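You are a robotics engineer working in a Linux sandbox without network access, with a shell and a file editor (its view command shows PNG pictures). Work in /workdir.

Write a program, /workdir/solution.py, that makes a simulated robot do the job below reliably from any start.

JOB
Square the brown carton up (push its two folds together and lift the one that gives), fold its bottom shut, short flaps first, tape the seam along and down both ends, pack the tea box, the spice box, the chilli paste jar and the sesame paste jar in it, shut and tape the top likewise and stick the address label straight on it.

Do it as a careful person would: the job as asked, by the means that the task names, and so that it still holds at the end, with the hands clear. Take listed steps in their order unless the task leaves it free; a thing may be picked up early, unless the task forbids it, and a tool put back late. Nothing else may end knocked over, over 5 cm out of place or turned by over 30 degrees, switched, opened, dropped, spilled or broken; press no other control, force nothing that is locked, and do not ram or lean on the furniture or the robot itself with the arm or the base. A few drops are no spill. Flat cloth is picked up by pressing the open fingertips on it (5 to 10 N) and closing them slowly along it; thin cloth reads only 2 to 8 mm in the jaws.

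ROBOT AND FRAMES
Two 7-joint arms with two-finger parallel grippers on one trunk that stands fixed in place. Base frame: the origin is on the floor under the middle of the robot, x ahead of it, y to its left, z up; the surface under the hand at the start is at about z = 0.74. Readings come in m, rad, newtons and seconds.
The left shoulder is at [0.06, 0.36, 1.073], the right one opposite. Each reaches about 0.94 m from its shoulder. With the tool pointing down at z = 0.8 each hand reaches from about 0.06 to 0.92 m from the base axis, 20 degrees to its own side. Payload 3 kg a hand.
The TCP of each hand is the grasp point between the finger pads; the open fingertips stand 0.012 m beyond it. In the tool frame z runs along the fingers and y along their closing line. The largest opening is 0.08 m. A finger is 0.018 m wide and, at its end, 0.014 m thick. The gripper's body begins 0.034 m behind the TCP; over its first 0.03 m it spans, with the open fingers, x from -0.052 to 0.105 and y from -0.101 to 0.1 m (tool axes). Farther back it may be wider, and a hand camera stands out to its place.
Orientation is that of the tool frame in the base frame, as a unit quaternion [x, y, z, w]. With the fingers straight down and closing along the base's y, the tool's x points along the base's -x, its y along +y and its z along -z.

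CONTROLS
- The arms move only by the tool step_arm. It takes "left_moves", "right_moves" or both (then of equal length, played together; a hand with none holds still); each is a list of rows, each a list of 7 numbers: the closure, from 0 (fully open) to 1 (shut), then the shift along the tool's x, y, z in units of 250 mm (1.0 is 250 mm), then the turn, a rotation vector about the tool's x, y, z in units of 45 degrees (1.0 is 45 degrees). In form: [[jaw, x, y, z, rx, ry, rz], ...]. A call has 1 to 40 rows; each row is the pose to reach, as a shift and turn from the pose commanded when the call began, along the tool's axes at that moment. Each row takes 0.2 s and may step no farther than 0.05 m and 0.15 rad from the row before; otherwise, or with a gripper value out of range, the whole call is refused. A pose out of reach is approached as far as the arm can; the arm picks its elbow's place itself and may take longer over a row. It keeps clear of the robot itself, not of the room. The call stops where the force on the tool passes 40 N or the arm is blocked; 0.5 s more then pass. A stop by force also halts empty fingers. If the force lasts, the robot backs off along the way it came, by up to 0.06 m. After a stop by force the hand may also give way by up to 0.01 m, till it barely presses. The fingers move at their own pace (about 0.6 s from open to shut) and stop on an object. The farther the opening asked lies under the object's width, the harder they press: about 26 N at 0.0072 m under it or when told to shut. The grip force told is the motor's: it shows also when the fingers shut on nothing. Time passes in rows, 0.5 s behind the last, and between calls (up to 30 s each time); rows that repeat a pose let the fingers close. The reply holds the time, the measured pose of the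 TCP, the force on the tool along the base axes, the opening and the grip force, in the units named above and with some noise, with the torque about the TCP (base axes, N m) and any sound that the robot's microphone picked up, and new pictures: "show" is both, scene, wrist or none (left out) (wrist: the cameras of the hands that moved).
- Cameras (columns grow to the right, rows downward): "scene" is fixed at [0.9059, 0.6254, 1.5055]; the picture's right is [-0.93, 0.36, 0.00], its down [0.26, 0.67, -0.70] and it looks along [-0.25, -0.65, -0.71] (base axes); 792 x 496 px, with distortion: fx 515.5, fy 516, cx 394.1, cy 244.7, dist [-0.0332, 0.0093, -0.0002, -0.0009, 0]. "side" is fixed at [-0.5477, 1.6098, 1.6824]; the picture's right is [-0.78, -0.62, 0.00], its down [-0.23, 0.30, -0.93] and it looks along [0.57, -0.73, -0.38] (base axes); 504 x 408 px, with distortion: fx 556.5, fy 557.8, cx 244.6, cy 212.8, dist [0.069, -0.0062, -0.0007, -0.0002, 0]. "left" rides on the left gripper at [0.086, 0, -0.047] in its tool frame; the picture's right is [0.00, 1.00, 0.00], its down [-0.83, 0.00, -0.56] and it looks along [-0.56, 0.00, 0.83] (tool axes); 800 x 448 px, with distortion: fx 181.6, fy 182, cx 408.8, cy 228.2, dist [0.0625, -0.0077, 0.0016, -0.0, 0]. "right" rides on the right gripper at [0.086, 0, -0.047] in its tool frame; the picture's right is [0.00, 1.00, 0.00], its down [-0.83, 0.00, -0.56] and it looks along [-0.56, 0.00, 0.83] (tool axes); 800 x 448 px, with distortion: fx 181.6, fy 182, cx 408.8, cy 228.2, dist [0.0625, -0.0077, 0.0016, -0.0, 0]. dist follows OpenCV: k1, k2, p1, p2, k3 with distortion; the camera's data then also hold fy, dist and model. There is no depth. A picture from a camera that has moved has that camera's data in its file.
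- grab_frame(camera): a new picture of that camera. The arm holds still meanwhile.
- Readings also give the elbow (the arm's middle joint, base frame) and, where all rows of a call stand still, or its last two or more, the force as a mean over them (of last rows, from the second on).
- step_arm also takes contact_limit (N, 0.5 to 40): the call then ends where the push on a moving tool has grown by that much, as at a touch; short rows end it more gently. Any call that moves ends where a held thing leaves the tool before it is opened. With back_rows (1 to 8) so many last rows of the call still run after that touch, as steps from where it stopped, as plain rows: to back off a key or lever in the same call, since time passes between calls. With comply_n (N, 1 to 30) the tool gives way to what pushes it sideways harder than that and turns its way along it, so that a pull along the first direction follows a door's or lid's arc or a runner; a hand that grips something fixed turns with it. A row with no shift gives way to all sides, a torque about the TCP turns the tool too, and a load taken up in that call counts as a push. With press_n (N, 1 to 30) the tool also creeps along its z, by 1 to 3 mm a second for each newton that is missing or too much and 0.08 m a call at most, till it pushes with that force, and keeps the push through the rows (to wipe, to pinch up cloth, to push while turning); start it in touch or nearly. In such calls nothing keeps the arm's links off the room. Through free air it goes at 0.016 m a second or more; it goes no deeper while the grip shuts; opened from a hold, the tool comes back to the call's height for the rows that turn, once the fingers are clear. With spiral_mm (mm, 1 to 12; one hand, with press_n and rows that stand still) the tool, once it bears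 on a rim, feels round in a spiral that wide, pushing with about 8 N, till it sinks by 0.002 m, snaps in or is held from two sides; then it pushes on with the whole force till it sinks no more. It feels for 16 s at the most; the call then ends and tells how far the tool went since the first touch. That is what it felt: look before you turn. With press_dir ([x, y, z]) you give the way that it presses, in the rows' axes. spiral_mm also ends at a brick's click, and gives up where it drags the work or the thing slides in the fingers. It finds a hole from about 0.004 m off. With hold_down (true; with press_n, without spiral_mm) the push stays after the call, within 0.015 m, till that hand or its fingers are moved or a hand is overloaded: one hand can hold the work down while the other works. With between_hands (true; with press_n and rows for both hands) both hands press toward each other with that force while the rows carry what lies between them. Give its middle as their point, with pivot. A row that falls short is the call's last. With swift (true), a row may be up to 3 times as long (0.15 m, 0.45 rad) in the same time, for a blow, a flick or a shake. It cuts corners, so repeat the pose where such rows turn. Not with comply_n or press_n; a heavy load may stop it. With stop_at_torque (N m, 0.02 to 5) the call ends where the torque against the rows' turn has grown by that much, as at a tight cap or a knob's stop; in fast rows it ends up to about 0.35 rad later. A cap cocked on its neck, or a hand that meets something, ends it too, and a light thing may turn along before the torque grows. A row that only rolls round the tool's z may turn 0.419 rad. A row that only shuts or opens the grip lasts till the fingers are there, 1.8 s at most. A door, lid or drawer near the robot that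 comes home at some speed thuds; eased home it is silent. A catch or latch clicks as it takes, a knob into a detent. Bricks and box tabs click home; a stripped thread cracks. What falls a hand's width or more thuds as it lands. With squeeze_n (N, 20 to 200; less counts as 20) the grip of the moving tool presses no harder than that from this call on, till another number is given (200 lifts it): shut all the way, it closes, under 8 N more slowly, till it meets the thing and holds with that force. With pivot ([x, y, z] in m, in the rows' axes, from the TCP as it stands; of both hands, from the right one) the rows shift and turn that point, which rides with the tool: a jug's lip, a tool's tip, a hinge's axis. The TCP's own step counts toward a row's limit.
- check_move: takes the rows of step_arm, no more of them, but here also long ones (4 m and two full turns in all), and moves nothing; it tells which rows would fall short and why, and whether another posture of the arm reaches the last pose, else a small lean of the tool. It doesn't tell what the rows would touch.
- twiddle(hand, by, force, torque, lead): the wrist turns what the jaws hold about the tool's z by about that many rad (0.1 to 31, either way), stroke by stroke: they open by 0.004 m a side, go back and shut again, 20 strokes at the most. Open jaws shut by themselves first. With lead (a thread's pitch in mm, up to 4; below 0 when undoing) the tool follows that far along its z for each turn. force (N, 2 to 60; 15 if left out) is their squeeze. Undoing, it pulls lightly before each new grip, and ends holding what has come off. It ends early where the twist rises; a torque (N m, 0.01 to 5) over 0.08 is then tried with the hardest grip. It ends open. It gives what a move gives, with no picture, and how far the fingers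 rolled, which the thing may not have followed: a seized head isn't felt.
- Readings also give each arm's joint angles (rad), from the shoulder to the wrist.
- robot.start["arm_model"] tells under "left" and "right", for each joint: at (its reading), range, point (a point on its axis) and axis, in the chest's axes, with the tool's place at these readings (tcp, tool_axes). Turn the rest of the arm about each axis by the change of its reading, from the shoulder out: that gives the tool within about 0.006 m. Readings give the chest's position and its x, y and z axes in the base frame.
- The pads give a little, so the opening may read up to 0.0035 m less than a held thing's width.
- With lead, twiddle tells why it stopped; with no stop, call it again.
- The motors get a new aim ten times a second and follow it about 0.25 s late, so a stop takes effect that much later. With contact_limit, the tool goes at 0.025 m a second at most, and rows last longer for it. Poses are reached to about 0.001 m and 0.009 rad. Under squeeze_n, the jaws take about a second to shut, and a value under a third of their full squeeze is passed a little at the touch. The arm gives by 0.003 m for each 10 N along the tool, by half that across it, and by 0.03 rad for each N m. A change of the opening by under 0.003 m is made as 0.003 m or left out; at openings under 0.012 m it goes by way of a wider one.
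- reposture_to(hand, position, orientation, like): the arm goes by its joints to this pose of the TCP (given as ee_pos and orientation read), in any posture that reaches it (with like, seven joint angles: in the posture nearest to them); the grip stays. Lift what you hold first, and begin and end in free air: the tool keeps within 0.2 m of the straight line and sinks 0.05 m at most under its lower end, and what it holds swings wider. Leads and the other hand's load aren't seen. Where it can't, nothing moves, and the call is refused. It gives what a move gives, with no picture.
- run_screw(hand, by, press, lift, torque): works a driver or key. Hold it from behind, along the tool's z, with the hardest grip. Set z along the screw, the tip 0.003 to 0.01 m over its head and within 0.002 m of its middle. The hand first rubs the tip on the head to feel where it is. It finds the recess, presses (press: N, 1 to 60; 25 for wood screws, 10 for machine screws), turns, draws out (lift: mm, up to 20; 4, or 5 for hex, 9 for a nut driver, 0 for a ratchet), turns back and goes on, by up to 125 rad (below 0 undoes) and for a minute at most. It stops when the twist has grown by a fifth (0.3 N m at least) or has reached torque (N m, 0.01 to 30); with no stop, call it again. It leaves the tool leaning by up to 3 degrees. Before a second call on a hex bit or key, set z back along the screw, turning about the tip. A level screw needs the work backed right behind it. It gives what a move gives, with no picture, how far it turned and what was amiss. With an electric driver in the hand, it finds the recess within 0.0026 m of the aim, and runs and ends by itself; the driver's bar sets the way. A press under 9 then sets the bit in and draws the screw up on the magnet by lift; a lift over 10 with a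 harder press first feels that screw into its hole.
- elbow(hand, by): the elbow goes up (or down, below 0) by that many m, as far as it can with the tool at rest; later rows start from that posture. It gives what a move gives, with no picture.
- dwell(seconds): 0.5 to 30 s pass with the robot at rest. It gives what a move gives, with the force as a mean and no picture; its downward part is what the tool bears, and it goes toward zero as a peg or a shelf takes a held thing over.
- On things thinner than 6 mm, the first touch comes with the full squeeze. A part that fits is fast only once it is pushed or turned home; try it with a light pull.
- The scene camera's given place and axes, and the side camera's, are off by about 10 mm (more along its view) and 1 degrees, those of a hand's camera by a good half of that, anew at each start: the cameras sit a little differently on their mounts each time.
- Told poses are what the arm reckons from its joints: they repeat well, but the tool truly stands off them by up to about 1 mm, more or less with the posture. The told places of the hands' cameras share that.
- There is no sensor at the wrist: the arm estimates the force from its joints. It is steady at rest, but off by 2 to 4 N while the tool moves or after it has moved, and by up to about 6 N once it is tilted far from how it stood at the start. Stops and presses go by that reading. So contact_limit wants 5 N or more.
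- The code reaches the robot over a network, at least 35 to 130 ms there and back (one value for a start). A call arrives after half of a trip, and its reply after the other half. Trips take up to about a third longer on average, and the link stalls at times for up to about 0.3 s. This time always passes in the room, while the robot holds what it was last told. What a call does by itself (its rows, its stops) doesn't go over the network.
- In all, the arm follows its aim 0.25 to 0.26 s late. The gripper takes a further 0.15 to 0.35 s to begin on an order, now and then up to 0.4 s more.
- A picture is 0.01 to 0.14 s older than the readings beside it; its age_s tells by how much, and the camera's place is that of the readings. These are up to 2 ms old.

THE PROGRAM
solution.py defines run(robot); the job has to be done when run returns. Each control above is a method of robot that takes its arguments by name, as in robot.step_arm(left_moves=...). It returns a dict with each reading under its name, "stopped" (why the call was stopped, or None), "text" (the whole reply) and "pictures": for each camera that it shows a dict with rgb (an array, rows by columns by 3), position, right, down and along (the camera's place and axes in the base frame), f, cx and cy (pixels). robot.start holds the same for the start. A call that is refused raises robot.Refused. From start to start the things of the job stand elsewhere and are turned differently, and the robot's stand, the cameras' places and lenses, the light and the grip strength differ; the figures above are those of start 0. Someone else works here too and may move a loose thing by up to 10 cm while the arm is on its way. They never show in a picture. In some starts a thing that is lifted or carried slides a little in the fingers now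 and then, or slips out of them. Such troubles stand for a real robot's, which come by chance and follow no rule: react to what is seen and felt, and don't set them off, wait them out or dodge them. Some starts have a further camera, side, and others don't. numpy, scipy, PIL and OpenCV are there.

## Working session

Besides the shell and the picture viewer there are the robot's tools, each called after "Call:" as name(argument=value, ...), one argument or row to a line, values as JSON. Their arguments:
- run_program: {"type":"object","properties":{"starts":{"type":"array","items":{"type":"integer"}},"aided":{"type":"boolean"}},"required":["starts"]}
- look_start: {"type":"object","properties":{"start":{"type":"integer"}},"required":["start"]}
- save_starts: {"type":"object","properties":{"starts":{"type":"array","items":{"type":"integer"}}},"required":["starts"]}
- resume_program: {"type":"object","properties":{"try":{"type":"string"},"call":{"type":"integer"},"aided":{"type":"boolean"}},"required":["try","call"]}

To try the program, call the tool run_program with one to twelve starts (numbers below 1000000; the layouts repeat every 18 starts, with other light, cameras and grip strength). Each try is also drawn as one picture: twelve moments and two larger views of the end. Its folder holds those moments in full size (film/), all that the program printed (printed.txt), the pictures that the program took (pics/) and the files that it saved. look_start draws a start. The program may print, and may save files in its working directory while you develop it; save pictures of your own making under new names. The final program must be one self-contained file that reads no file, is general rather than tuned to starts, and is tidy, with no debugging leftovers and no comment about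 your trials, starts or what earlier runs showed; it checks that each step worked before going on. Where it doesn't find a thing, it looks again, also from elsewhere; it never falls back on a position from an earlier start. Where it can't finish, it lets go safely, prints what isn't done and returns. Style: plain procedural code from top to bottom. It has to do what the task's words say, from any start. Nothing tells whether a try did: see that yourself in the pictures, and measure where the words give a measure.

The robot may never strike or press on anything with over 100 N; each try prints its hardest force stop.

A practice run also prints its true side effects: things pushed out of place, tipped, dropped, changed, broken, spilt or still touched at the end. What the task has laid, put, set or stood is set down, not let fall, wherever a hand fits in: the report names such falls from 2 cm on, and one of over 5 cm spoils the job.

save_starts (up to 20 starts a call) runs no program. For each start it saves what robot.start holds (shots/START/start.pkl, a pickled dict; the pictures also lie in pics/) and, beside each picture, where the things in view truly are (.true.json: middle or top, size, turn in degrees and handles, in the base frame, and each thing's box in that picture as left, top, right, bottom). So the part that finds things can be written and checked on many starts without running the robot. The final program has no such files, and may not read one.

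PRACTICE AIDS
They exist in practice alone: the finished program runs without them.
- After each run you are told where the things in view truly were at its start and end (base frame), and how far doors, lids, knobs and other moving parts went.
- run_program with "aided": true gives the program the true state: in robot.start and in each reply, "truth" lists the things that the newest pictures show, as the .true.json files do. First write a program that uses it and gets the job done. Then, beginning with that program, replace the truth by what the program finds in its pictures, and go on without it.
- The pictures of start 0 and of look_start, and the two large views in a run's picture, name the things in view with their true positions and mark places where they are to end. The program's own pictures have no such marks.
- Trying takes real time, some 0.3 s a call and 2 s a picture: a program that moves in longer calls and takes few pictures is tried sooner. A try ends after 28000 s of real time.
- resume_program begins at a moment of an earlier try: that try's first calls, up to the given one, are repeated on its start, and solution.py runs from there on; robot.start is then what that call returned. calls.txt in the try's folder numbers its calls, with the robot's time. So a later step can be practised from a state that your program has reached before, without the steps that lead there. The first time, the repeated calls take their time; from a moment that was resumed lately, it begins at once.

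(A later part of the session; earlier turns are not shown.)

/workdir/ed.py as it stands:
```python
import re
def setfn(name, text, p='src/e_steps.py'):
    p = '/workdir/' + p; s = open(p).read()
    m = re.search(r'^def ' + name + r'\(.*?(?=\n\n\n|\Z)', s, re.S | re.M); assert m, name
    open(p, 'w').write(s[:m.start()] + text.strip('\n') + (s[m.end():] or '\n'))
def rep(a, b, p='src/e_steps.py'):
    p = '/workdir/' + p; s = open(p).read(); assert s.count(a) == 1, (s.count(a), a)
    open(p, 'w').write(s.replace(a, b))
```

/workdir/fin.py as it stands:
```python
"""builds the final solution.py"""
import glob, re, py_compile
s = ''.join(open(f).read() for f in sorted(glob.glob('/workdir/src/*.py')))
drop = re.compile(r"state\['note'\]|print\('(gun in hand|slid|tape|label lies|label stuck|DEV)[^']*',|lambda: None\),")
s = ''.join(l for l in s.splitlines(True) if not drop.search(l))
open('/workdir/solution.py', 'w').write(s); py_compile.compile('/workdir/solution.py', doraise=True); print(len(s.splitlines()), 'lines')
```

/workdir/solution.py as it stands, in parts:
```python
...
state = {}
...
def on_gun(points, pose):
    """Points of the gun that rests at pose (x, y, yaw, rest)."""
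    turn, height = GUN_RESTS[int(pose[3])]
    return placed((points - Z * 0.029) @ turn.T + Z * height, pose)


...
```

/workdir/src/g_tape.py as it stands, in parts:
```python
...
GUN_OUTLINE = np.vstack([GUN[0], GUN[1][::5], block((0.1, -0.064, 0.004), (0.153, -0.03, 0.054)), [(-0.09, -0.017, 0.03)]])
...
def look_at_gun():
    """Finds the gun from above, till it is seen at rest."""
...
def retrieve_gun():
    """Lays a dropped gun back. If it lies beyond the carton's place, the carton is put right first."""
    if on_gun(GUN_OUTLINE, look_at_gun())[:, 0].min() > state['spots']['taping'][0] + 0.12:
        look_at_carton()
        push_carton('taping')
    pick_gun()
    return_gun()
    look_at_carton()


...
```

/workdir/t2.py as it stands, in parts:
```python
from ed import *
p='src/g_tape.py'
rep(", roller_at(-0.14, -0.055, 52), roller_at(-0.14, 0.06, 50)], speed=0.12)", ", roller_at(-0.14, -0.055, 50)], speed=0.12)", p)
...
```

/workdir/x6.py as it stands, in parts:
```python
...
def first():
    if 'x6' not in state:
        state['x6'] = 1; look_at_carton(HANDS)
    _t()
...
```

```bash
cd /workdir && sed 's/|C.*//' runs/102_start68/log.txt | cut -c1-170 | sed -n 6,20p; grep -c "leant" runs/09[0-7]*/log.txt | grep -v ":0"; grep -n "leant" src/*.py
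```

```text
[97]  r:638,-89,828 F-0,0,1 w80 q0.2,0.6,0.2,2.0,-0.6,0.4,0.8 el294,-300,1293   
[98]  r:637,-89,828 F0,0,2 w54 q0.2,0.6,0.2,2.0,-0.6,0.4,0.8 el294,-300,1293   
[99]  r:670,-180,868 F1,-0,-3 w54 q-0.0,0.5,0.3,2.1,-0.5,0.4,0.7 el279,-339,1315   
[100] reposture_to r:670,-246,865 e0,-66,-3 F-1,1,-4 w54 q0.2,0.5,-0.1,2.0,1.3,0.7,-0.9 el276,-330,1316   
[101]  r:670,-247,829 F-0,1,-1 w54 q0.2,0.6,-0.1,2.0,1.4,0.7,-1.0 el295,-330,1297   
[102]  r:660,-272,938 F-1,0,1 w80 q0.1,0.3,-0.1,2.1,1.2,0.8,-0.8 el232,-346,1351   
[103] reposture_to r:671,-280,1030 e11,-8,93 F1,2,2 w80 q0.2,0.2,-0.0,1.9,0.0,1.0,0.1 el213,-339,1361   
[104]  r:600,-247,1030 F2,2,2 w80 q0.2,0.1,0.0,2.1,0.0,1.0,0.2 el157,-340,1384   
  * gun  615,-265 -17.5 0.0 (158) true 615,-265,769 y-18 t0 
[105]  r:600,-247,1030 F2,2,1 w80 q0.2,0.1,0.0,2.1,0.0,1.0,0.2 el157,-340,1384   
[106]  r:539,-259,910 F1,1,2 w80 q0.2,0.1,0.0,2.4,0.0,0.6,0.5 el168,-338,1381   
  * gun  616,-265 -17.4 0.0 (164) true 615,-265,769 y-18 t0 
The carton is packed, taped and labelled.
[107]  l:568,360,1060 F-0,1,-3 w80 q-0.1,-0.1,0.0,2.2,0.2,1.1,-1.8 el112,363,1395   
[108]  r:538,-258,1060 F2,2,0 w80 q0.2,-0.2,0.0,2.3,0.0,1.0,0.5 el90,-353,1398   
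```

```bash
cd /workdir && cat > e_tmp.py <<'EOF'
from ed import *
rep('''    """Lays a dropped gun back. If it lies beyond the carton's place, the carton is put right first."""
    if on_gun(GUN_OUTLINE, look_at_gun())[:, 0].min() > state['spots']['taping'][0] + 0.12:
''','''    """Lays a dropped gun back. If it lies beyond the carton's place, a carton that stands in its way is put right first."""
    x, y, _ = state['spots']['taping']
    if on_gun(GUN_OUTLINE, look_at_gun())[:, 0].min() > x + 0.12 and state['carton']['pose'][1] < y + 0.08:
''','src/g_tape.py')
EOF
python3 e_tmp.py && python3 fin.py && cp solution.py keep/final_103.py
```

```text
2034 lines
```

Call:
run_program(
  starts=[74,75,76,77,78,79,80,81,82,83,84,85],
)

```text
start 74: the program ran to its end; ended at 838 s after 339 calls; force stops 0; side effects: none; picture: runs/103_start74/film.png
truly, at the start (base frame, m): brown carton middle [0.684, -0.035, 0.742], turned -100.0 degrees; tea box middle [0.762, 0.162, 0.777], turned -150.0 degrees; brown carton inside top [0.64, -0.027, 0.818], turned -100.0 degrees; spice box middle [0.895, 0.311, 0.775], turned 91.0 degrees; chilli paste jar middle [0.892, 0.162, 0.777], turned 124.0 degrees; sesame paste jar middle [0.625, 0.204, 0.773], turned 93.0 degrees; address label middle [0.946, -0.313, 0.815], turned -88.0 degrees; brown carton back bottom flap middle [0.571, -0.167, 0.751], turned to 0.0 degrees (shut 90.0, open 0.0); brown carton right bottom flap middle [0.569, -0.197, 0.744], turned to -0.0 degrees (shut 90.0, open 0.0); brown carton back wall middle [0.658, -0.183, 0.751], turned to 178.0 degrees (shut 90.0, open 0.0); red tape gun middle [0.691, -0.414, 0.769], turned 21.0 degrees; brown carton back top flap middle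 [0.745, -0.198, 0.751], turned to 0.0 degrees (shut 90.0, open 0.0); brown carton front bottom flap middle [0.597, -0.019, 0.742], turned to 0.0 degrees (shut 90.0, open 0.0); brown carton left bottom flap middle [0.606, 0.01, 0.748], turned to 0.0 degrees (shut 90.0, open 0.0); brown carton left wall middle [0.69, -0.005, 0.748], turned to 2.0 degrees (shut 90.0, open 0.0); brown carton front top flap middle [0.772, -0.051, 0.742], turned to 0.0 degrees (shut 90.0, open 0.0)
truly, at the end (base frame, m): brown carton middle [0.602, -0.045, 0.792], turned 178.0 degrees; tea box middle [0.558, 0.066, 0.785], turned 89.0 degrees; brown carton inside top [0.604, 0.031, 0.748], turned 178.0 degrees; spice box middle [0.643, 0.063, 0.782], turned 89.0 degrees; chilli paste jar middle [0.644, -0.007, 0.784], turned -108.0 degrees; sesame paste jar middle [0.558, -0.007, 0.78], turned 9.0 degrees; address label middle [0.599, 0.064, 0.845], turned -92.0 degrees; red tape gun middle [0.691, -0.395, 0.769], turned 21.0 degrees; brown carton back top flap middle [0.599, 0.07, 0.843], turned to 90.2 degrees (shut 90.0, open 0.0); brown carton back wall middle [0.6, 0.108, 0.792], turned to 92.5 degrees (shut 90.0, open 0.0); brown carton right top flap middle [0.532, 0.035, 0.839], turned to 89.9 degrees (shut 90.0, open 0.0); brown carton front top flap middle [0.603, -0.007, 0.843], turned to 90.2 degrees (shut 90.0, open 0.0); brown carton left top flap middle [0.67, 0.028, 0.839], turned to 89.9 degrees (shut 90.0, open 0.0)
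truly, parts that move: brown carton back bottom flap turns from 90 (shut) to 0 (open) degrees: 0 at the start, 0 to 90.3 on the way, 90 at the end; brown carton right bottom flap turns from 90 (shut) to 0 (open) degrees: -0 at the start, -0 to 109.5 on the way, 89.7 at the end; brown carton back wall turns from 90 (shut) to 0 (open) degrees: 178 at the start, 45 to 178 on the way, 92.5 at the end; brown carton back top flap turns from 90 (shut) to 0 (open) degrees: 0 at the start, -100.7 to 90.3 on the way, 90.2 at the end; brown carton front bottom flap turns from 90 (shut) to 0 (open) degrees: 0 at the start, 0 to 90.4 on the way, 90 at the end; brown carton left bottom flap turns from 90 (shut) to 0 (open) degrees: 0 at the start, 0 to 112.8 on the way, 89.7 at the end; brown carton left wall turns from 90 (shut) to 0 (open) degrees: 2 at the start, 2 to 135 on the way, 87.5 at the end; brown carton front top flap turns from 90 (shut) to 0 (open) degrees: 0 at the start, -100.8 to 90.3 on the way, 90.2 at the end
The carton is packed, taped and labelled.

start 75: the program ran to its end; ended at 859 s after 341 calls; force stops 0; side effects: none; picture: runs/103_start75/film.png
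truly, at the start (base frame, m): brown carton middle [0.545, -0.105, 0.742], turned -90.0 degrees; tea box middle [0.393, 0.08, 0.777], turned 87.0 degrees; brown carton inside top [0.5, -0.105, 0.818], turned -90.0 degrees; spice box middle [0.721, 0.023, 0.775], turned -137.0 degrees; chilli paste jar middle [0.488, 0.046, 0.777], turned -17.0 degrees; sesame paste jar middle [0.704, 0.187, 0.773], turned 86.0 degrees; address label middle [0.75, -0.41, 0.815], turned -90.0 degrees; brown carton back wall middle [0.545, -0.255, 0.751], turned to 178.0 degrees (shut 90.0, open 0.0); brown carton back bottom flap middle [0.456, -0.255, 0.751], turned to 0.0 degrees (shut 90.0, open 0.0); brown carton back top flap middle [0.634, -0.255, 0.751], turned to 0.0 degrees (shut 90.0, open 0.0); brown carton right bottom flap middle [0.46, -0.285, 0.744], turned to -0.0 degrees (shut 90.0, open 0.0); brown carton left wall middle [0.545, -0.075, 0.748], turned to 2.0 degrees (shut 90.0, open 0.0); brown carton front bottom flap middle [0.456, -0.105, 0.742], turned to 0.0 degrees (shut 90.0, open 0.0); brown carton front top flap middle [0.634, -0.105, 0.742], turned to 0.0 degrees (shut 90.0, open 0.0); brown carton left bottom flap middle [0.46, -0.075, 0.748], turned to 0.0 degrees (shut 90.0, open 0.0); brown carton left top flap middle [0.63, -0.075, 0.748], turned to 0.0 degrees (shut 90.0, open 0.0)
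truly, at the end (base frame, m): brown carton middle [0.586, -0.045, 0.792], turned -180.0 degrees; tea box middle [0.54, 0.066, 0.785], turned 91.0 degrees; brown carton inside top [0.585, 0.032, 0.748], turned -180.0 degrees; spice box middle [0.624, 0.068, 0.782], turned -89.0 degrees; chilli paste jar middle [0.625, -0.003, 0.784], turned -17.0 degrees; sesame paste jar middle [0.539, -0.007, 0.78], turned -1.0 degrees; address label middle [0.582, 0.065, 0.845], turned -90.0 degrees; red tape gun middle [0.582, -0.529, 0.769], turned 6.0 degrees; brown carton back top flap middle [0.578, 0.07, 0.843], turned to 90.2 degrees (shut 90.0, open 0.0); label feeder middle [0.776, -0.41, 0.777], turned -90.0 degrees; brown carton back wall middle [0.578, 0.109, 0.792], turned to 92.5 degrees (shut 90.0, open 0.0); brown carton right top flap middle [0.513, 0.033, 0.839], turned to 89.9 degrees (shut 90.0, open 0.0); brown carton left top flap middle [0.65, 0.031, 0.839], turned to 89.9 degrees (shut 90.0, open 0.0); brown carton front top flap middle [0.585, -0.007, 0.843], turned to 90.2 degrees (shut 90.0, open 0.0)
truly, parts that move: brown carton back wall turns from 90 (shut) to 0 (open) degrees: 178 at the start, 45 to 178 on the way, 92.5 at the end; brown carton back bottom flap turns from 90 (shut) to 0 (open) degrees: 0 at the start, 0 to 90.3 on the way, 90 at the end; brown carton back top flap turns from 90 (shut) to 0 (open) degrees: 0 at the start, -100.1 to 90.3 on the way, 90.2 at the end; brown carton right bottom flap turns from 90 (shut) to 0 (open) degrees: -0 at the start, -0 to 109.6 on the way, 89.7 at the end; brown carton left wall turns from 90 (shut) to 0 (open) degrees: 2 at the start, 2 to 135 on the way, 87.5 at the end; brown carton front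 bottom flap turns from 90 (shut) to 0 (open) degrees: 0 at the start, 0 to 90.3 on the way, 90 at the end; brown carton front top flap turns from 90 (shut) to 0 (open) degrees: 0 at the start, -100.9 to 90.3 on the way, 90.2 at the end; brown carton left bottom flap turns from 90 (shut) to 0 (open) degrees: 0 at the start, 0 to 111.1 on the way, 89.7 at the end
The carton is packed, taped and labelled.

start 76: the program ran to its end; ended at 842 s after 351 calls; force stops 0; side effects: none; picture: runs/103_start76/film.png
truly, at the start (base frame, m): brown carton middle [0.642, 0.007, 0.742], turned -78.0 degrees; tea box middle [0.889, 0.156, 0.777], turned -61.0 degrees; brown carton inside top [0.599, -0.003, 0.818], turned -78.0 degrees; spice box middle [0.777, 0.207, 0.775], turned -36.0 degrees; chilli paste jar middle [0.675, 0.218, 0.777], turned -146.0 degrees; sesame paste jar middle [0.57, 0.171, 0.773], turned 110.0 degrees; address label middle [0.929, -0.334, 0.815], turned -91.0 degrees; brown carton back bottom flap middle [0.588, -0.159, 0.751], turned to 0.0 degrees (shut 90.0, open 0.0); brown carton back wall middle [0.675, -0.14, 0.751], turned to 178.0 degrees (shut 90.0, open 0.0); brown carton back top flap middle [0.761, -0.121, 0.751], turned to 0.0 degrees (shut 90.0, open 0.0); red tape gun middle [0.693, -0.472, 0.769], turned 4.0 degrees; brown carton front bottom flap middle [0.556, -0.012, 0.742], turned to 0.0 degrees (shut 90.0, open 0.0); brown carton left bottom flap middle [0.553, 0.018, 0.748], turned to 0.0 degrees (shut 90.0, open 0.0); brown carton left wall middle [0.636, 0.036, 0.748], turned to 2.0 degrees (shut 90.0, open 0.0); brown carton front top flap middle [0.729, 0.026, 0.742], turned to 0.0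 degrees (shut 90.0, open 0.0); brown carton left top flap middle [0.719, 0.054, 0.748], turned to 0.0 degrees (shut 90.0, open 0.0)
truly, at the end (base frame, m): brown carton middle [0.602, -0.046, 0.792], turned 179.0 degrees; tea box middle [0.558, 0.064, 0.785], turned 89.0 degrees; brown carton inside top [0.603, 0.03, 0.748], turned 179.0 degrees; spice box middle [0.643, 0.061, 0.782], turned -91.0 degrees; chilli paste jar middle [0.643, -0.008, 0.784], turned 123.0 degrees; sesame paste jar middle [0.557, -0.007, 0.78], turned 114.0 degrees; address label middle [0.6, 0.064, 0.845], turned -91.0 degrees; red tape gun middle [0.695, -0.453, 0.769], turned 4.0 degrees; brown carton back top flap middle [0.597, 0.069, 0.843], turned to 90.2 degrees (shut 90.0, open 0.0); brown carton back wall middle [0.598, 0.107, 0.792], turned to 92.6 degrees (shut 90.0, open 0.0); brown carton right top flap middle [0.531, 0.033, 0.839], turned to 89.9 degrees (shut 90.0, open 0.0); brown carton front top flap middle [0.602, -0.008, 0.843], turned to 90.2 degrees (shut 90.0, open 0.0); brown carton left top flap middle [0.669, 0.028, 0.839], turned to 89.9 degrees (shut 90.0, open 0.0)
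truly, parts that move: brown carton back bottom flap turns from 90 (shut) to 0 (open) degrees: 0 at the start, 0 to 90.3 on the way, 90 at the end; brown carton back wall turns from 90 (shut) to 0 (open) degrees: 178 at the start, 45 to 178 on the way, 92.6 at the end; brown carton back top flap turns from 90 (shut) to 0 (open) degrees: 0 at the start, -100.7 to 90.3 on the way, 90.2 at the end; brown carton front bottom flap turns from 90 (shut) to 0 (open) degrees: 0 at the start, 0 to 90.3 on the way, 90 at the end; brown carton left bottom flap turns from 90 (shut) to 0 (open) degrees: 0 at the start, 0 to 109.8 on the way, 89.7 at the end; brown carton left wall turns from 90 (shut) to 0 (open) degrees: 2 at the start, 2 to 135 on the way, 87.4 at the end; brown carton front top flap turns from 90 (shut) to 0 (open) degrees: 0 at the start, -100.1 to 90.3 on the way, 90.2 at the end; brown carton left top flap turns from 90 (shut) to 0 (open) degrees: 0 at the start, -101.5 to 102.5 on the way, 89.9 at the end
The carton is packed, taped and labelled.

start 77: the program ran to its end; ended at 854 s after 357 calls; force stops 0; side effects: none; picture: runs/103_start77/film.png
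truly, at the start (base frame, m): brown carton middle [0.595, -0.055, 0.742], turned -90.0 degrees; tea box middle [0.774, 0.159, 0.777], turned 61.0 degrees; brown carton inside top [0.55, -0.055, 0.818], turned -90.0 degrees; spice box middle [0.573, 0.183, 0.775], turned -171.0 degrees; chilli paste jar middle [0.437, 0.126, 0.777], turned -61.0 degrees; sesame paste jar middle [0.687, 0.281, 0.773], turned -143.0 degrees; address label middle [0.8, -0.36, 0.815], turned -90.0 degrees; brown carton back wall middle [0.595, -0.205, 0.751], turned to 178.0 degrees (shut 90.0, open 0.0); brown carton back top flap middle [0.684, -0.205, 0.751], turned to 0.0 degrees (shut 90.0, open 0.0); brown carton back bottom flap middle [0.506, -0.205, 0.751], turned to 0.0 degrees (shut 90.0, open 0.0); red tape gun middle [0.629, -0.498, 0.769], turned 5.0 degrees; label feeder middle [0.826, -0.36, 0.777], turned -90.0 degrees; brown carton front top flap middle [0.684, -0.055, 0.742], turned to 0.0 degrees (shut 90.0, open 0.0); brown carton front bottom flap middle [0.506, -0.055, 0.742], turned to 0.0 degrees (shut 90.0, open 0.0); brown carton left wall middle [0.595, -0.025, 0.748], turned to 2.0 degrees (shut 90.0, open 0.0); brown carton left top flap middle [0.68, -0.025, 0.748], turned to 0.0 degrees (shut 90.0, open 0.0)
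truly, at the end (base frame, m): brown carton middle [0.584, -0.045, 0.792], turned 180.0 degrees; tea box middle [0.538, 0.066, 0.785], turned 91.0 degrees; brown carton inside top [0.584, 0.032, 0.748], turned 180.0 degrees; spice box middle [0.624, 0.065, 0.782], turned -90.0 degrees; chilli paste jar middle [0.626, -0.005, 0.784], turned -62.0 degrees; sesame paste jar middle [0.537, -0.006, 0.78], turned 124.0 degrees; address label middle [0.582, 0.065, 0.845], turned -90.0 degrees; red tape gun middle [0.629, -0.479, 0.769], turned 6.0 degrees; brown carton back top flap middle [0.578, 0.071, 0.843], turned to 90.2 degrees (shut 90.0, open 0.0); brown carton back wall middle [0.578, 0.109, 0.792], turned to 92.5 degrees (shut 90.0, open 0.0); brown carton right top flap middle [0.512, 0.034, 0.839], turned to 89.9 degrees (shut 90.0, open 0.0); label feeder middle [0.826, -0.36, 0.777], turned -90.0 degrees; brown carton left top flap middle [0.649, 0.03, 0.839], turned to 89.9 degrees (shut 90.0, open 0.0); brown carton front top flap middle [0.584, -0.007, 0.843], turned to 90.2 degrees (shut 90.0, open 0.0)
truly, parts that move: brown carton back wall turns from 90 (shut) to 0 (open) degrees: 178 at the start, 45 to 178 on the way, 92.5 at the end; brown carton back top flap turns from 90 (shut) to 0 (open) degrees: 0 at the start, -100.7 to 90.3 on the way, 90.2 at the end; brown carton back bottom flap turns from 90 (shut) to 0 (open) degrees: 0 at the start, 0 to 90.3 on the way, 90 at the end; brown carton front top flap turns from 90 (shut) to 0 (open) degrees: 0 at the start, -100.6 to 90.3 on the way, 90.2 at the end; brown carton front bottom flap turns from 90 (shut) to 0 (open) degrees: 0 at the start, 0 to 90.4 on the way, 90 at the end; brown carton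 left wall turns from 90 (shut) to 0 (open) degrees: 2 at the start, 2 to 135 on the way, 87.5 at the end; brown carton left top flap turns from 90 (shut) to 0 (open) degrees: 0 at the start, -101.4 to 102.5 on the way, 89.9 at the end; brown carton left bottom flap turns from 90 (shut) to 0 (open) degrees: 0 at the start, 0 to 111.7 on the way, 89.7 at the end
The carton is packed, taped and labelled.

start 78: the program ran to its end; ended at 835 s after 339 calls; force stops 0; side effects: none; picture: runs/103_start78/film.png
truly, at the start (base frame, m): brown carton middle [0.577, 0.01, 0.742], turned -83.0 degrees; tea box middle [0.406, 0.295, 0.777], turned -156.0 degrees; brown carton inside top [0.532, 0.004, 0.818], turned -83.0 degrees; spice box middle [0.574, 0.203, 0.775], turned -110.0 degrees; chilli paste jar middle [0.409, 0.186, 0.777], turned 53.0 degrees; sesame paste jar middle [0.662, 0.21, 0.773], turned -99.0 degrees; address label middle [0.771, -0.308, 0.815], turned -88.0 degrees; brown carton back wall middle [0.596, -0.139, 0.751], turned to 178.0 degrees (shut 90.0, open 0.0); brown carton back bottom flap middle [0.507, -0.15, 0.751], turned to 0.0 degrees (shut 90.0, open 0.0); brown carton back top flap middle [0.684, -0.128, 0.751], turned to 0.0 degrees (shut 90.0, open 0.0); brown carton front bottom flap middle [0.489, -0.001, 0.742], turned to 0.0 degrees (shut 90.0, open 0.0); brown carton left wall middle [0.573, 0.04, 0.748], turned to 2.0 degrees (shut 90.0, open 0.0); brown carton left bottom flap middle [0.489, 0.029, 0.748], turned to 0.0 degrees (shut 90.0, open 0.0); brown carton front top flap middle [0.665, 0.021, 0.742], turned to 0.0 degrees (shut 90.0, open 0.0); brown carton left top flap middle [0.657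, 0.051, 0.748], turned to 0.0 degrees (shut 90.0, open 0.0); label feeder middle [0.797, -0.307, 0.777], turned -88.0 degrees
truly, at the end (base frame, m): brown carton middle [0.585, -0.045, 0.792], turned -180.0 degrees; tea box middle [0.539, 0.066, 0.785], turned 91.0 degrees; brown carton inside top [0.584, 0.032, 0.748], turned -180.0 degrees; spice box middle [0.622, 0.066, 0.782], turned -89.0 degrees; chilli paste jar middle [0.626, -0.005, 0.784], turned 54.0 degrees; sesame paste jar middle [0.539, -0.006, 0.78], turned -116.0 degrees; address label middle [0.58, 0.064, 0.845], turned -90.0 degrees; red tape gun middle [0.618, -0.438, 0.769], turned 4.0 degrees; brown carton back top flap middle [0.578, 0.07, 0.843], turned to 90.2 degrees (shut 90.0, open 0.0); brown carton back wall middle [0.577, 0.109, 0.792], turned to 92.6 degrees (shut 90.0, open 0.0); label feeder middle [0.797, -0.307, 0.777], turned -88.0 degrees; brown carton right top flap middle [0.512, 0.033, 0.839], turned to 89.9 degrees (shut 90.0, open 0.0); brown carton left top flap middle [0.65, 0.031, 0.839], turned to 89.9 degrees (shut 90.0, open 0.0); brown carton front top flap middle [0.585, -0.007, 0.843], turned to 90.2 degrees (shut 90.0, open 0.0)
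truly, parts that move: brown carton back wall turns from 90 (shut) to 0 (open) degrees: 178 at the start, 45 to 178 on the way, 92.6 at the end; brown carton back bottom flap turns from 90 (shut) to 0 (open) degrees: 0 at the start, 0 to 90.3 on the way, 90 at the end; brown carton back top flap turns from 90 (shut) to 0 (open) degrees: 0 at the start, -101.8 to 90.3 on the way, 90.2 at the end; brown carton front bottom flap turns from 90 (shut) to 0 (open) degrees: 0 at the start, 0 to 90.4 on the way, 90 at the end; brown carton left wall turns from 90 (shut) to 0 (open) degrees: 2 at the start, 2 to 135 on the way, 87.4 at the end; brown carton left bottom flap turns from 90 (shut) to 0 (open) degrees: 0 at the start, 0 to 112.5 on the way, 89.7 at the end; brown carton front top flap turns from 90 (shut) to 0 (open) degrees: 0 at the start, -100.4 to 90.3 on the way, 90.2 at the end; brown carton left top flap turns from 90 (shut) to 0 (open) degrees: 0 at the start, -101.7 to 102.5 on the way, 89.9 at the end
The carton is packed, taped and labelled.

start 79: the program ran to its end; ended at 912 s after 359 calls; force stops 1, the hardest at 40 N; side effects: none; picture: runs/103_start79/film.png
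truly, at the start (base frame, m): brown carton middle [0.52, 0.027, 0.742], turned -2.0 degrees; tea box middle [0.438, 0.341, 0.777], turned -123.0 degrees; brown carton inside top [0.518, -0.017, 0.818], turned -2.0 degrees; spice box middle [0.753, 0.223, 0.775], turned -30.0 degrees; chilli paste jar middle [0.63, 0.232, 0.777], turned -170.0 degrees; sesame paste jar middle [0.513, 0.245, 0.773], turned -112.0 degrees; address label middle [0.714, -0.24, 0.815], turned -102.0 degrees; label feeder middle [0.74, -0.245, 0.777], turned -102.0 degrees; brown carton back bottom flap middle [0.666, -0.067, 0.751], turned to 0.0 degrees (shut 90.0, open 0.0); red tape gun middle [0.616, -0.419, 0.769], turned 7.0 degrees; brown carton front bottom flap middle [0.516, -0.061, 0.742], turned to 0.0 degrees (shut 90.0, open 0.0); brown carton back wall middle [0.67, 0.022, 0.751], turned to 178.0 degrees (shut 90.0, open 0.0); brown carton left bottom flap middle [0.487, -0.056, 0.748], turned to 0.0 degrees (shut 90.0, open 0.0); brown carton right wall middle [0.7, 0.021, 0.744], turned to 2.0 degrees (shut 90.0, open 0.0); brown carton front top flap middle [0.523, 0.116, 0.742], turned to 0.0 degrees (shut 90.0, open 0.0); brown carton left top flap middle [0.493, 0.113, 0.748], turned to 0.0 degrees (shut 90.0, open 0.0)
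truly, at the end (base frame, m): brown carton middle [0.584, -0.044, 0.792], turned -180.0 degrees; tea box middle [0.538, 0.065, 0.785], turned -89.0 degrees; brown carton inside top [0.584, 0.033, 0.748], turned -180.0 degrees; spice box middle [0.624, 0.066, 0.782], turned -89.0 degrees; chilli paste jar middle [0.625, -0.006, 0.784], turned -158.0 degrees; sesame paste jar middle [0.54, -0.006, 0.78], turned -103.0 degrees; address label middle [0.577, 0.066, 0.845], turned -89.0 degrees; red tape gun middle [0.618, -0.398, 0.769], turned 8.0 degrees; brown carton back top flap middle [0.577, 0.071, 0.843], turned to 90.2 degrees (shut 90.0, open 0.0); label feeder middle [0.739, -0.246, 0.777], turned -101.0 degrees; brown carton back wall middle [0.577, 0.109, 0.792], turned to 92.6 degrees (shut 90.0, open 0.0); brown carton right top flap middle [0.512, 0.034, 0.839], turned to 89.9 degrees (shut 90.0, open 0.0); brown carton left top flap middle [0.65, 0.031, 0.839], turned to 89.9 degrees (shut 90.0, open 0.0); brown carton front top flap middle [0.584, -0.006, 0.843], turned to 90.2 degrees (shut 90.0, open 0.0)
truly, parts that move: brown carton back bottom flap turns from 90 (shut) to 0 (open) degrees: 0 at the start, 0 to 90.3 on the way, 90 at the end; brown carton front bottom flap turns from 90 (shut) to 0 (open) degrees: 0 at the start, 0 to 90.4 on the way, 90 at the end; brown carton back wall turns from 90 (shut) to 0 (open) degrees: 178 at the start, 45 to 178 on the way, 92.6 at the end; brown carton left bottom flap turns from 90 (shut) to 0 (open) degrees: 0 at the start, 0 to 111.5 on the way, 89.7 at the end; brown carton right wall turns from 90 (shut) to 0 (open) degrees: 2 at the start, 2 to 135 on the way, 87.4 at the end; brown carton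 front top flap turns from 90 (shut) to 0 (open) degrees: 0 at the start, -101.3 to 90.3 on the way, 90.2 at the end; brown carton left top flap turns from 90 (shut) to 0 (open) degrees: 0 at the start, -101.1 to 102.4 on the way, 89.9 at the end; brown carton back top flap turns from 90 (shut) to 0 (open) degrees: 0 at the start, -100.4 to 90.3 on the way, 90.2 at the end
Trying again to stick the label on: stopped in row 8 (right hand): the force on the tool passed its limit at 40 N (the readings are from after the stop); the commanded pose is now the measured one.
The carton is packed, taped and labelled.

start 80: the program ran to its end; ended at 891 s after 352 calls; force stops 0; side effects: none; picture: runs/103_start80/film.png
truly, at the start (base frame, m): brown carton middle [0.624, -0.103, 0.742], turned -83.0 degrees; tea box middle [0.631, 0.087, 0.777], turned 116.0 degrees; brown carton inside top [0.579, -0.108, 0.818], turned -83.0 degrees; spice box middle [0.519, 0.193, 0.775], turned 60.0 degrees; chilli paste jar middle [0.805, 0.118, 0.777], turned 128.0 degrees; sesame paste jar middle [0.616, 0.181, 0.773], turned 35.0 degrees; address label middle [0.892, -0.435, 0.815], turned -74.0 degrees; brown carton back bottom flap middle [0.553, -0.262, 0.751], turned to 0.0 degrees (shut 90.0, open 0.0); brown carton back wall middle [0.641, -0.252, 0.751], turned to 178.0 degrees (shut 90.0, open 0.0); brown carton front bottom flap middle [0.535, -0.113, 0.742], turned to 0.0 degrees (shut 90.0, open 0.0); brown carton left bottom flap middle [0.536, -0.083, 0.748], turned to 0.0 degrees (shut 90.0, open 0.0); brown carton left wall middle [0.62, -0.073, 0.748], turned to 2.0 degrees (shut 90.0, open 0.0); brown carton back top flap middle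 [0.729, -0.241, 0.751], turned to 0.0 degrees (shut 90.0, open 0.0); brown carton front top flap middle [0.712, -0.093, 0.742], turned to 0.0 degrees (shut 90.0, open 0.0); brown carton left top flap middle [0.705, -0.063, 0.748], turned to 0.0 degrees (shut 90.0, open 0.0); red tape gun middle [0.678, -0.526, 0.769], turned -5.0 degrees
truly, at the end (base frame, m): brown carton middle [0.602, -0.045, 0.792], turned 179.0 degrees; tea box middle [0.559, 0.07, 0.785], turned 89.0 degrees; brown carton inside top [0.604, 0.032, 0.748], turned 179.0 degrees; spice box middle [0.643, 0.066, 0.782], turned 89.0 degrees; chilli paste jar middle [0.644, -0.005, 0.784], turned 134.0 degrees; sesame paste jar middle [0.559, -0.004, 0.78], turned 35.0 degrees; address label middle [0.602, 0.064, 0.845], turned -91.0 degrees; brown carton back top flap middle [0.599, 0.07, 0.843], turned to 90.2 degrees (shut 90.0, open 0.0); brown carton back wall middle [0.599, 0.109, 0.792], turned to 92.6 degrees (shut 90.0, open 0.0); red tape gun middle [0.699, -0.517, 0.769], turned -9.0 degrees; brown carton right top flap middle [0.532, 0.035, 0.839], turned to 89.9 degrees (shut 90.0, open 0.0); brown carton left top flap middle [0.67, 0.029, 0.839], turned to 89.9 degrees (shut 90.0, open 0.0); brown carton front top flap middle [0.603, -0.007, 0.843], turned to 90.2 degrees (shut 90.0, open 0.0)
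truly, parts that move: brown carton back bottom flap turns from 90 (shut) to 0 (open) degrees: 0 at the start, -0.5 to 90.3 on the way, 90 at the end; brown carton back wall turns from 90 (shut) to 0 (open) degrees: 178 at the start, 45 to 178 on the way, 92.6 at the end; brown carton front bottom flap turns from 90 (shut) to 0 (open) degrees: 0 at the start, -0.3 to 90.3 on the way, 90 at the end; brown carton left bottom flap turns from 90 (shut) to 0 (open) degrees: 0 at the start, 0 to 109.3 on the way, 89.7 at the end; brown carton left wall turns from 90 (shut) to 0 (open) degrees: 2 at the start, 2 to 135 on the way, 87.4 at the end; brown carton back top flap turns from 90 (shut) to 0 (open) degrees: 0 at the start, -99.7 to 90.3 on the way, 90.2 at the end; brown carton front top flap turns from 90 (shut) to 0 (open) degrees: 0 at the start, -101 to 90.3 on the way, 90.2 at the end; brown carton left top flap turns from 90 (shut) to 0 (open) degrees: 0 at the start, -102 to 102.5 on the way, 89.9 at the end
Trying again to fold the top's short flaps: the far flap stands at 24 degrees.
The carton is packed, taped and labelled.

start 81: the program ran to its end; ended at 846 s after 337 calls; force stops 0; side effects: none; picture: runs/103_start81/film.png
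truly, at the start (base frame, m): brown carton middle [0.627, 0.029, 0.742], turned -71.0 degrees; tea box middle [0.671, 0.327, 0.777], turned -81.0 degrees; brown carton inside top [0.585, 0.015, 0.818], turned -71.0 degrees; spice box middle [0.637, 0.213, 0.775], turned 142.0 degrees; chilli paste jar middle [0.866, 0.181, 0.777], turned -15.0 degrees; sesame paste jar middle [0.759, 0.247, 0.773], turned 84.0 degrees; address label middle [0.916, -0.255, 0.815], turned -91.0 degrees; brown carton back bottom flap middle [0.592, -0.141, 0.751], turned to 0.0 degrees (shut 90.0, open 0.0); brown carton right bottom flap middle [0.606, -0.168, 0.744], turned to -0.0 degrees (shut 90.0, open 0.0); brown carton front bottom flap middle [0.543, 0.0, 0.742], turned to 0.0 degrees (shut 90.0, open 0.0); brown carton back wall middle [0.676, -0.112, 0.751], turned to 178.0 degrees (shut 90.0, open 0.0); brown carton left bottom flap middle [0.537, 0.03, 0.748], turned to 0.0 degrees (shut 90.0, open 0.0); brown carton right wall middle [0.686, -0.141, 0.744], turned to 2.0 degrees (shut 90.0, open 0.0); red tape gun middle [0.709, -0.31, 0.769], turned 17.0 degrees; brown carton left wall middle [0.617, 0.058, 0.748], turned to 2.0 degrees (shut 90.0, open 0.0)
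truly, at the end (base frame, m): brown carton middle [0.601, -0.046, 0.792], turned 179.0 degrees; tea box middle [0.558, 0.065, 0.785], turned -91.0 degrees; brown carton inside top [0.603, 0.031, 0.748], turned 179.0 degrees; spice box middle [0.643, 0.064, 0.782], turned 89.0 degrees; chilli paste jar middle [0.643, -0.007, 0.784], turned -42.0 degrees; sesame paste jar middle [0.557, -0.007, 0.78], turned 89.0 degrees; address label middle [0.6, 0.063, 0.845], turned -91.0 degrees; red tape gun middle [0.719, -0.307, 0.769], turned 18.0 degrees; brown carton back top flap middle [0.597, 0.069, 0.843], turned to 90.2 degrees (shut 90.0, open 0.0); brown carton back wall middle [0.598, 0.108, 0.792], turned to 92.6 degrees (shut 90.0, open 0.0); brown carton right top flap middle [0.531, 0.034, 0.839], turned to 89.9 degrees (shut 90.0, open 0.0); brown carton left top flap middle [0.668, 0.028, 0.839], turned to 89.9 degrees (shut 90.0, open 0.0); brown carton front top flap middle [0.602, -0.008, 0.843], turned to 90.2 degrees (shut 90.0, open 0.0)
truly, parts that move: brown carton back bottom flap turns from 90 (shut) to 0 (open) degrees: 0 at the start, 0 to 90.3 on the way, 90 at the end; brown carton right bottom flap turns from 90 (shut) to 0 (open) degrees: -0 at the start, -0 to 106.5 on the way, 89.7 at the end; brown carton front bottom flap turns from 90 (shut) to 0 (open) degrees: 0 at the start, 0 to 90.4 on the way, 90 at the end; brown carton back wall turns from 90 (shut) to 0 (open) degrees: 178 at the start, 45 to 178 on the way, 92.6 at the end; brown carton left bottom flap turns from 90 (shut) to 0 (open) degrees: 0 at the start, 0 to 112.2 on the way, 89.7 at the end; brown carton right wall turns from 90 (shut) to 0 (open) degrees: 2 at the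 start, 2 to 135 on the way, 87.4 at the end; brown carton left wall turns from 90 (shut) to 0 (open) degrees: 2 at the start, 2 to 135 on the way, 87.4 at the end; brown carton left top flap turns from 90 (shut) to 0 (open) degrees: 0 at the start, -101.4 to 102.5 on the way, 89.9 at the end
The carton is packed, taped and labelled.

start 82: the program ran to its end; ended at 870 s after 351 calls; force stops 0; side effects: none; picture: runs/103_start82/film.png
truly, at the start (base frame, m): brown carton middle [0.534, 0.059, 0.742], turned -58.0 degrees; tea box middle [0.759, 0.346, 0.777], turned -4.0 degrees; brown carton inside top [0.496, 0.035, 0.818], turned -58.0 degrees; spice box middle [0.699, 0.123, 0.775], turned -81.0 degrees; chilli paste jar middle [0.493, 0.322, 0.777], turned -18.0 degrees; sesame paste jar middle [0.67, 0.245, 0.773], turned 37.0 degrees; address label middle [0.882, -0.263, 0.815], turned -89.0 degrees; brown carton left bottom flap middle [0.446, 0.04, 0.748], turned to 0.0 degrees (shut 90.0, open 0.0); brown carton front bottom flap middle [0.459, 0.012, 0.742], turned to 0.0 degrees (shut 90.0, open 0.0); brown carton back bottom flap middle [0.538, -0.115, 0.751], turned to 0.0 degrees (shut 90.0, open 0.0); brown carton left top flap middle [0.59, 0.13, 0.748], turned to 0.0 degrees (shut 90.0, open 0.0); brown carton left wall middle [0.518, 0.085, 0.748], turned to 2.0 degrees (shut 90.0, open 0.0); brown carton back wall middle [0.614, -0.068, 0.751], turned to 178.0 degrees (shut 90.0, open 0.0); brown carton front top flap middle [0.609, 0.106, 0.742], turned to 0.0 degrees (shut 90.0, open 0.0); brown carton back top flap middle [0.689, -0.02, 0.751], turned to 0.0 degrees (shut 90.0, open 0.0)
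truly, at the end (base frame, m): brown carton middle [0.585, -0.046, 0.792], turned -180.0 degrees; tea box middle [0.54, 0.065, 0.785], turned -89.0 degrees; brown carton inside top [0.585, 0.031, 0.748], turned -180.0 degrees; spice box middle [0.625, 0.065, 0.782], turned -90.0 degrees; chilli paste jar middle [0.628, -0.006, 0.784], turned -10.0 degrees; sesame paste jar middle [0.54, -0.007, 0.78], turned 46.0 degrees; address label middle [0.577, 0.063, 0.845], turned -89.0 degrees; red tape gun middle [0.604, -0.385, 0.769], turned 22.0 degrees; brown carton back top flap middle [0.579, 0.07, 0.843], turned to 90.2 degrees (shut 90.0, open 0.0); brown carton back wall middle [0.578, 0.108, 0.792], turned to 92.6 degrees (shut 90.0, open 0.0); brown carton right top flap middle [0.513, 0.033, 0.839], turned to 89.9 degrees (shut 90.0, open 0.0); brown carton left top flap middle [0.651, 0.03, 0.839], turned to 89.9 degrees (shut 90.0, open 0.0); brown carton front top flap middle [0.585, -0.007, 0.843], turned to 90.2 degrees (shut 90.0, open 0.0)
truly, parts that move: brown carton left bottom flap turns from 90 (shut) to 0 (open) degrees: 0 at the start, 0 to 110.3 on the way, 89.7 at the end; brown carton front bottom flap turns from 90 (shut) to 0 (open) degrees: 0 at the start, 0 to 90.4 on the way, 90 at the end; brown carton back bottom flap turns from 90 (shut) to 0 (open) degrees: 0 at the start, 0 to 90.3 on the way, 90 at the end; brown carton left top flap turns from 90 (shut) to 0 (open) degrees: 0 at the start, -101.6 to 102.5 on the way, 89.9 at the end; brown carton left wall turns from 90 (shut) to 0 (open) degrees: 2 at the start, 2 to 135 on the way, 87.4 at the end; brown carton back wall turns from 90 (shut) to 0 (open) degrees: 178 at the start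, 45 to 178 on the way, 92.6 at the end; brown carton front top flap turns from 90 (shut) to 0 (open) degrees: 0 at the start, -100.3 to 90.3 on the way, 90.2 at the end; brown carton back top flap turns from 90 (shut) to 0 (open) degrees: 0 at the start, -101.9 to 90.2 on the way, 90.2 at the end
The carton is packed, taped and labelled.

start 83: the program ran to its end; ended at 845 s after 336 calls; force stops 0; side effects: none; picture: runs/103_start83/film.png
truly, at the start (base frame, m): brown carton middle [0.666, -0.014, 0.742], turned -87.0 degrees; tea box middle [0.789, 0.19, 0.777], turned 177.0 degrees; brown carton inside top [0.621, -0.016, 0.818], turned -87.0 degrees; spice box middle [0.596, 0.204, 0.775], turned 147.0 degrees; chilli paste jar middle [0.699, 0.211, 0.777], turned 19.0 degrees; sesame paste jar middle [0.877, 0.135, 0.773], turned 173.0 degrees; address label middle [0.923, -0.302, 0.815], turned -88.0 degrees; brown carton back bottom flap middle [0.584, -0.168, 0.751], turned to 0.0 degrees (shut 90.0, open 0.0); brown carton back wall middle [0.673, -0.164, 0.751], turned to 178.0 degrees (shut 90.0, open 0.0); brown carton front bottom flap middle [0.577, -0.018, 0.742], turned to 0.0 degrees (shut 90.0, open 0.0); brown carton left bottom flap middle [0.58, 0.012, 0.748], turned to 0.0 degrees (shut 90.0, open 0.0); brown carton back top flap middle [0.762, -0.16, 0.751], turned to 0.0 degrees (shut 90.0, open 0.0); brown carton left wall middle [0.664, 0.016, 0.748], turned to 2.0 degrees (shut 90.0, open 0.0); brown carton left top flap middle [0.749, 0.02, 0.748], turned to 0.0 degrees (shut 90.0, open 0.0)
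truly, at the end (base frame, m): brown carton middle [0.639, -0.045, 0.792], turned 176.0 degrees; tea box middle [0.602, 0.07, 0.785], turned 86.0 degrees; brown carton inside top [0.645, 0.032, 0.748], turned 176.0 degrees; spice box middle [0.685, 0.063, 0.782], turned 86.0 degrees; chilli paste jar middle [0.683, -0.006, 0.784], turned -64.0 degrees; sesame paste jar middle [0.596, -0.002, 0.78], turned -43.0 degrees; address label middle [0.644, 0.065, 0.845], turned -94.0 degrees; brown carton back top flap middle [0.641, 0.071, 0.843], turned to 90.2 degrees (shut 90.0, open 0.0); brown carton back wall middle [0.644, 0.109, 0.792], turned to 92.6 degrees (shut 90.0, open 0.0); brown carton right top flap middle [0.573, 0.039, 0.839], turned to 89.9 degrees (shut 90.0, open 0.0); brown carton right wall middle [0.535, 0.04, 0.792], turned to 87.4 degrees (shut 90.0, open 0.0); brown carton front top flap middle [0.642, -0.007, 0.843], turned to 90.2 degrees (shut 90.0, open 0.0)
truly, parts that move: brown carton back bottom flap turns from 90 (shut) to 0 (open) degrees: 0 at the start, -0.1 to 90.3 on the way, 90 at the end; brown carton back wall turns from 90 (shut) to 0 (open) degrees: 178 at the start, 45 to 178 on the way, 92.6 at the end; brown carton front bottom flap turns from 90 (shut) to 0 (open) degrees: 0 at the start, 0 to 90.3 on the way, 90 at the end; brown carton left bottom flap turns from 90 (shut) to 0 (open) degrees: 0 at the start, 0 to 111 on the way, 89.7 at the end; brown carton back top flap turns from 90 (shut) to 0 (open) degrees: 0 at the start, -99.8 to 90.3 on the way, 90.2 at the end; brown carton left wall turns from 90 (shut) to 0 (open) degrees: 2 at the start, 2 to 135 on the way, 87.4 at the end; brown carton left top flap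 turns from 90 (shut) to 0 (open) degrees: 0 at the start, -101.7 to 102.5 on the way, 89.9 at the end; brown carton front top flap turns from 90 (shut) to 0 (open) degrees: 0 at the start, -100.4 to 90.3 on the way, 90.2 at the end
The carton is packed, taped and labelled.

start 84: the program ran to its end; ended at 843 s after 334 calls; force stops 0; side effects: none; picture: runs/103_start84/film.png
truly, at the start (base frame, m): brown carton middle [0.464, -0.088, 0.742], turned -70.0 degrees; tea box middle [0.616, 0.083, 0.777], turned 78.0 degrees; brown carton inside top [0.422, -0.103, 0.818], turned -70.0 degrees; spice box middle [0.691, 0.199, 0.775], turned 61.0 degrees; chilli paste jar middle [0.732, -0.068, 0.777], turned 37.0 degrees; sesame paste jar middle [0.539, 0.223, 0.773], turned -160.0 degrees; address label middle [0.799, -0.436, 0.815], turned -84.0 degrees; brown carton back wall middle [0.516, -0.228, 0.751], turned to 178.0 degrees (shut 90.0, open 0.0); brown carton back bottom flap middle [0.433, -0.259, 0.751], turned to 0.0 degrees (shut 90.0, open 0.0); brown carton back top flap middle [0.599, -0.197, 0.751], turned to 0.0 degrees (shut 90.0, open 0.0); brown carton right top flap middle [0.606, -0.227, 0.744], turned to -0.0 degrees (shut 90.0, open 0.0); red tape gun middle [0.552, -0.502, 0.769], turned 18.0 degrees; brown carton front bottom flap middle [0.38, -0.119, 0.742], turned to 0.0 degrees (shut 90.0, open 0.0); brown carton left top flap middle [0.533, -0.03, 0.748], turned to 0.0 degrees (shut 90.0, open 0.0); brown carton left wall middle [0.453, -0.06, 0.748], turned to 2.0 degrees (shut 90.0, open 0.0); brown carton left bottom flap middle [0.374, -0.089, 0.748], turned to 0.0 degrees (shut 90.0, open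 0.0)
truly, at the end (base frame, m): brown carton middle [0.584, -0.047, 0.792], turned 180.0 degrees; tea box middle [0.539, 0.064, 0.785], turned 90.0 degrees; brown carton inside top [0.584, 0.03, 0.748], turned 180.0 degrees; spice box middle [0.623, 0.063, 0.782], turned 89.0 degrees; chilli paste jar middle [0.624, -0.006, 0.784], turned 41.0 degrees; sesame paste jar middle [0.539, -0.007, 0.78], turned 105.0 degrees; address label middle [0.584, 0.063, 0.845], turned -90.0 degrees; red tape gun middle [0.542, -0.511, 0.769], turned -1.0 degrees; brown carton back top flap middle [0.578, 0.069, 0.843], turned to 90.2 degrees (shut 90.0, open 0.0); brown carton back wall middle [0.578, 0.107, 0.792], turned to 92.5 degrees (shut 90.0, open 0.0); brown carton right top flap middle [0.512, 0.032, 0.839], turned to 89.9 degrees (shut 90.0, open 0.0); brown carton left top flap middle [0.65, 0.028, 0.839], turned to 89.9 degrees (shut 90.0, open 0.0); label feeder middle [0.825, -0.433, 0.777], turned -84.0 degrees; brown carton front top flap middle [0.584, -0.009, 0.843], turned to 90.2 degrees (shut 90.0, open 0.0)
truly, parts that move: brown carton back wall turns from 90 (shut) to 0 (open) degrees: 178 at the start, 45 to 178 on the way, 92.5 at the end; brown carton back bottom flap turns from 90 (shut) to 0 (open) degrees: 0 at the start, 0 to 90.3 on the way, 90 at the end; brown carton back top flap turns from 90 (shut) to 0 (open) degrees: 0 at the start, -101.2 to 90.3 on the way, 90.2 at the end; brown carton right top flap turns from 90 (shut) to 0 (open) degrees: -0 at the start, -101.8 to 98.8 on the way, 89.9 at the end; brown carton front bottom flap turns from 90 (shut) to 0 (open) degrees: 0 at the start, 0 to 90.4 on the way, 90 at the end; brown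 carton left top flap turns from 90 (shut) to 0 (open) degrees: 0 at the start, -102 to 102.5 on the way, 89.9 at the end; brown carton left wall turns from 90 (shut) to 0 (open) degrees: 2 at the start, 2 to 135 on the way, 87.5 at the end; brown carton left bottom flap turns from 90 (shut) to 0 (open) degrees: 0 at the start, 0 to 112.2 on the way, 89.7 at the end
The carton is packed, taped and labelled.

start 85: the program ran to its end; ended at 905 s after 360 calls; force stops 0; side effects: none; picture: runs/103_start85/film.png
truly, at the start (base frame, m): brown carton middle [0.632, -0.179, 0.742], turned -65.0 degrees; tea box middle [0.553, 0.056, 0.777], turned -144.0 degrees; brown carton inside top [0.592, -0.198, 0.818], turned -65.0 degrees; spice box middle [0.506, 0.19, 0.775], turned 150.0 degrees; chilli paste jar middle [0.727, 0.051, 0.777], turned -22.0 degrees; sesame paste jar middle [0.824, -0.021, 0.773], turned 128.0 degrees; address label middle [0.888, -0.432, 0.815], turned -86.0 degrees; brown carton left top flap middle [0.696, -0.116, 0.748], turned to 0.0 degrees (shut 90.0, open 0.0); brown carton left wall middle [0.619, -0.152, 0.748], turned to 2.0 degrees (shut 90.0, open 0.0); brown carton back bottom flap middle [0.615, -0.352, 0.751], turned to 0.0 degrees (shut 90.0, open 0.0); brown carton front bottom flap middle [0.552, -0.216, 0.742], turned to 0.0 degrees (shut 90.0, open 0.0); brown carton left bottom flap middle [0.542, -0.187, 0.748], turned to 0.0 degrees (shut 90.0, open 0.0); brown carton front top flap middle [0.713, -0.141, 0.742], turned to 0.0 degrees (shut 90.0, open 0.0); brown carton back wall middle [0.695, -0.315, 0.751], turned to 178.0 degrees (shut 90.0, open 0.0); brown carton back top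 flap middle [0.776, -0.277, 0.751], turned to 0.0 degrees (shut 90.0, open 0.0)
truly, at the end (base frame, m): brown carton middle [0.603, -0.046, 0.792], turned 179.0 degrees; tea box middle [0.558, 0.066, 0.785], turned -90.0 degrees; spice box middle [0.645, 0.064, 0.782], turned 89.0 degrees; chilli paste jar middle [0.646, -0.007, 0.784], turned -27.0 degrees; sesame paste jar middle [0.557, -0.006, 0.78], turned -95.0 degrees; address label middle [0.599, 0.063, 0.845], turned -91.0 degrees; brown carton back top flap middle [0.598, 0.07, 0.843], turned to 90.2 degrees (shut 90.0, open 0.0); brown carton back wall middle [0.598, 0.108, 0.792], turned to 92.6 degrees (shut 90.0, open 0.0); brown carton right top flap middle [0.532, 0.034, 0.839], turned to 89.9 degrees (shut 90.0, open 0.0); brown carton front top flap middle [0.603, -0.008, 0.843], turned to 90.2 degrees (shut 90.0, open 0.0); brown carton left top flap middle [0.669, 0.029, 0.839], turned to 89.9 degrees (shut 90.0, open 0.0); red tape gun middle [0.736, -0.567, 0.769], turned 6.0 degrees
truly, parts that move: brown carton left top flap turns from 90 (shut) to 0 (open) degrees: 0 at the start, -101.1 to 102.5 on the way, 89.9 at the end; brown carton left wall turns from 90 (shut) to 0 (open) degrees: 2 at the start, 2 to 135 on the way, 87.4 at the end; brown carton back bottom flap turns from 90 (shut) to 0 (open) degrees: 0 at the start, 0 to 90.3 on the way, 90 at the end; brown carton front bottom flap turns from 90 (shut) to 0 (open) degrees: 0 at the start, 0 to 90.3 on the way, 90 at the end; brown carton left bottom flap turns from 90 (shut) to 0 (open) degrees: 0 at the start, 0 to 109.7 on the way, 89.7 at the end; brown carton front top flap turns from 90 (shut) to 0 (open) degrees: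 0 at the start, -101 to 90.3 on the way, 90.2 at the end; brown carton back wall turns from 90 (shut) to 0 (open) degrees: 178 at the start, 45 to 178 on the way, 92.6 at the end; brown carton back top flap turns from 90 (shut) to 0 (open) degrees: 0 at the start, -99.8 to 90.3 on the way, 90.2 at the end
The carton is packed, taped and labelled.
```

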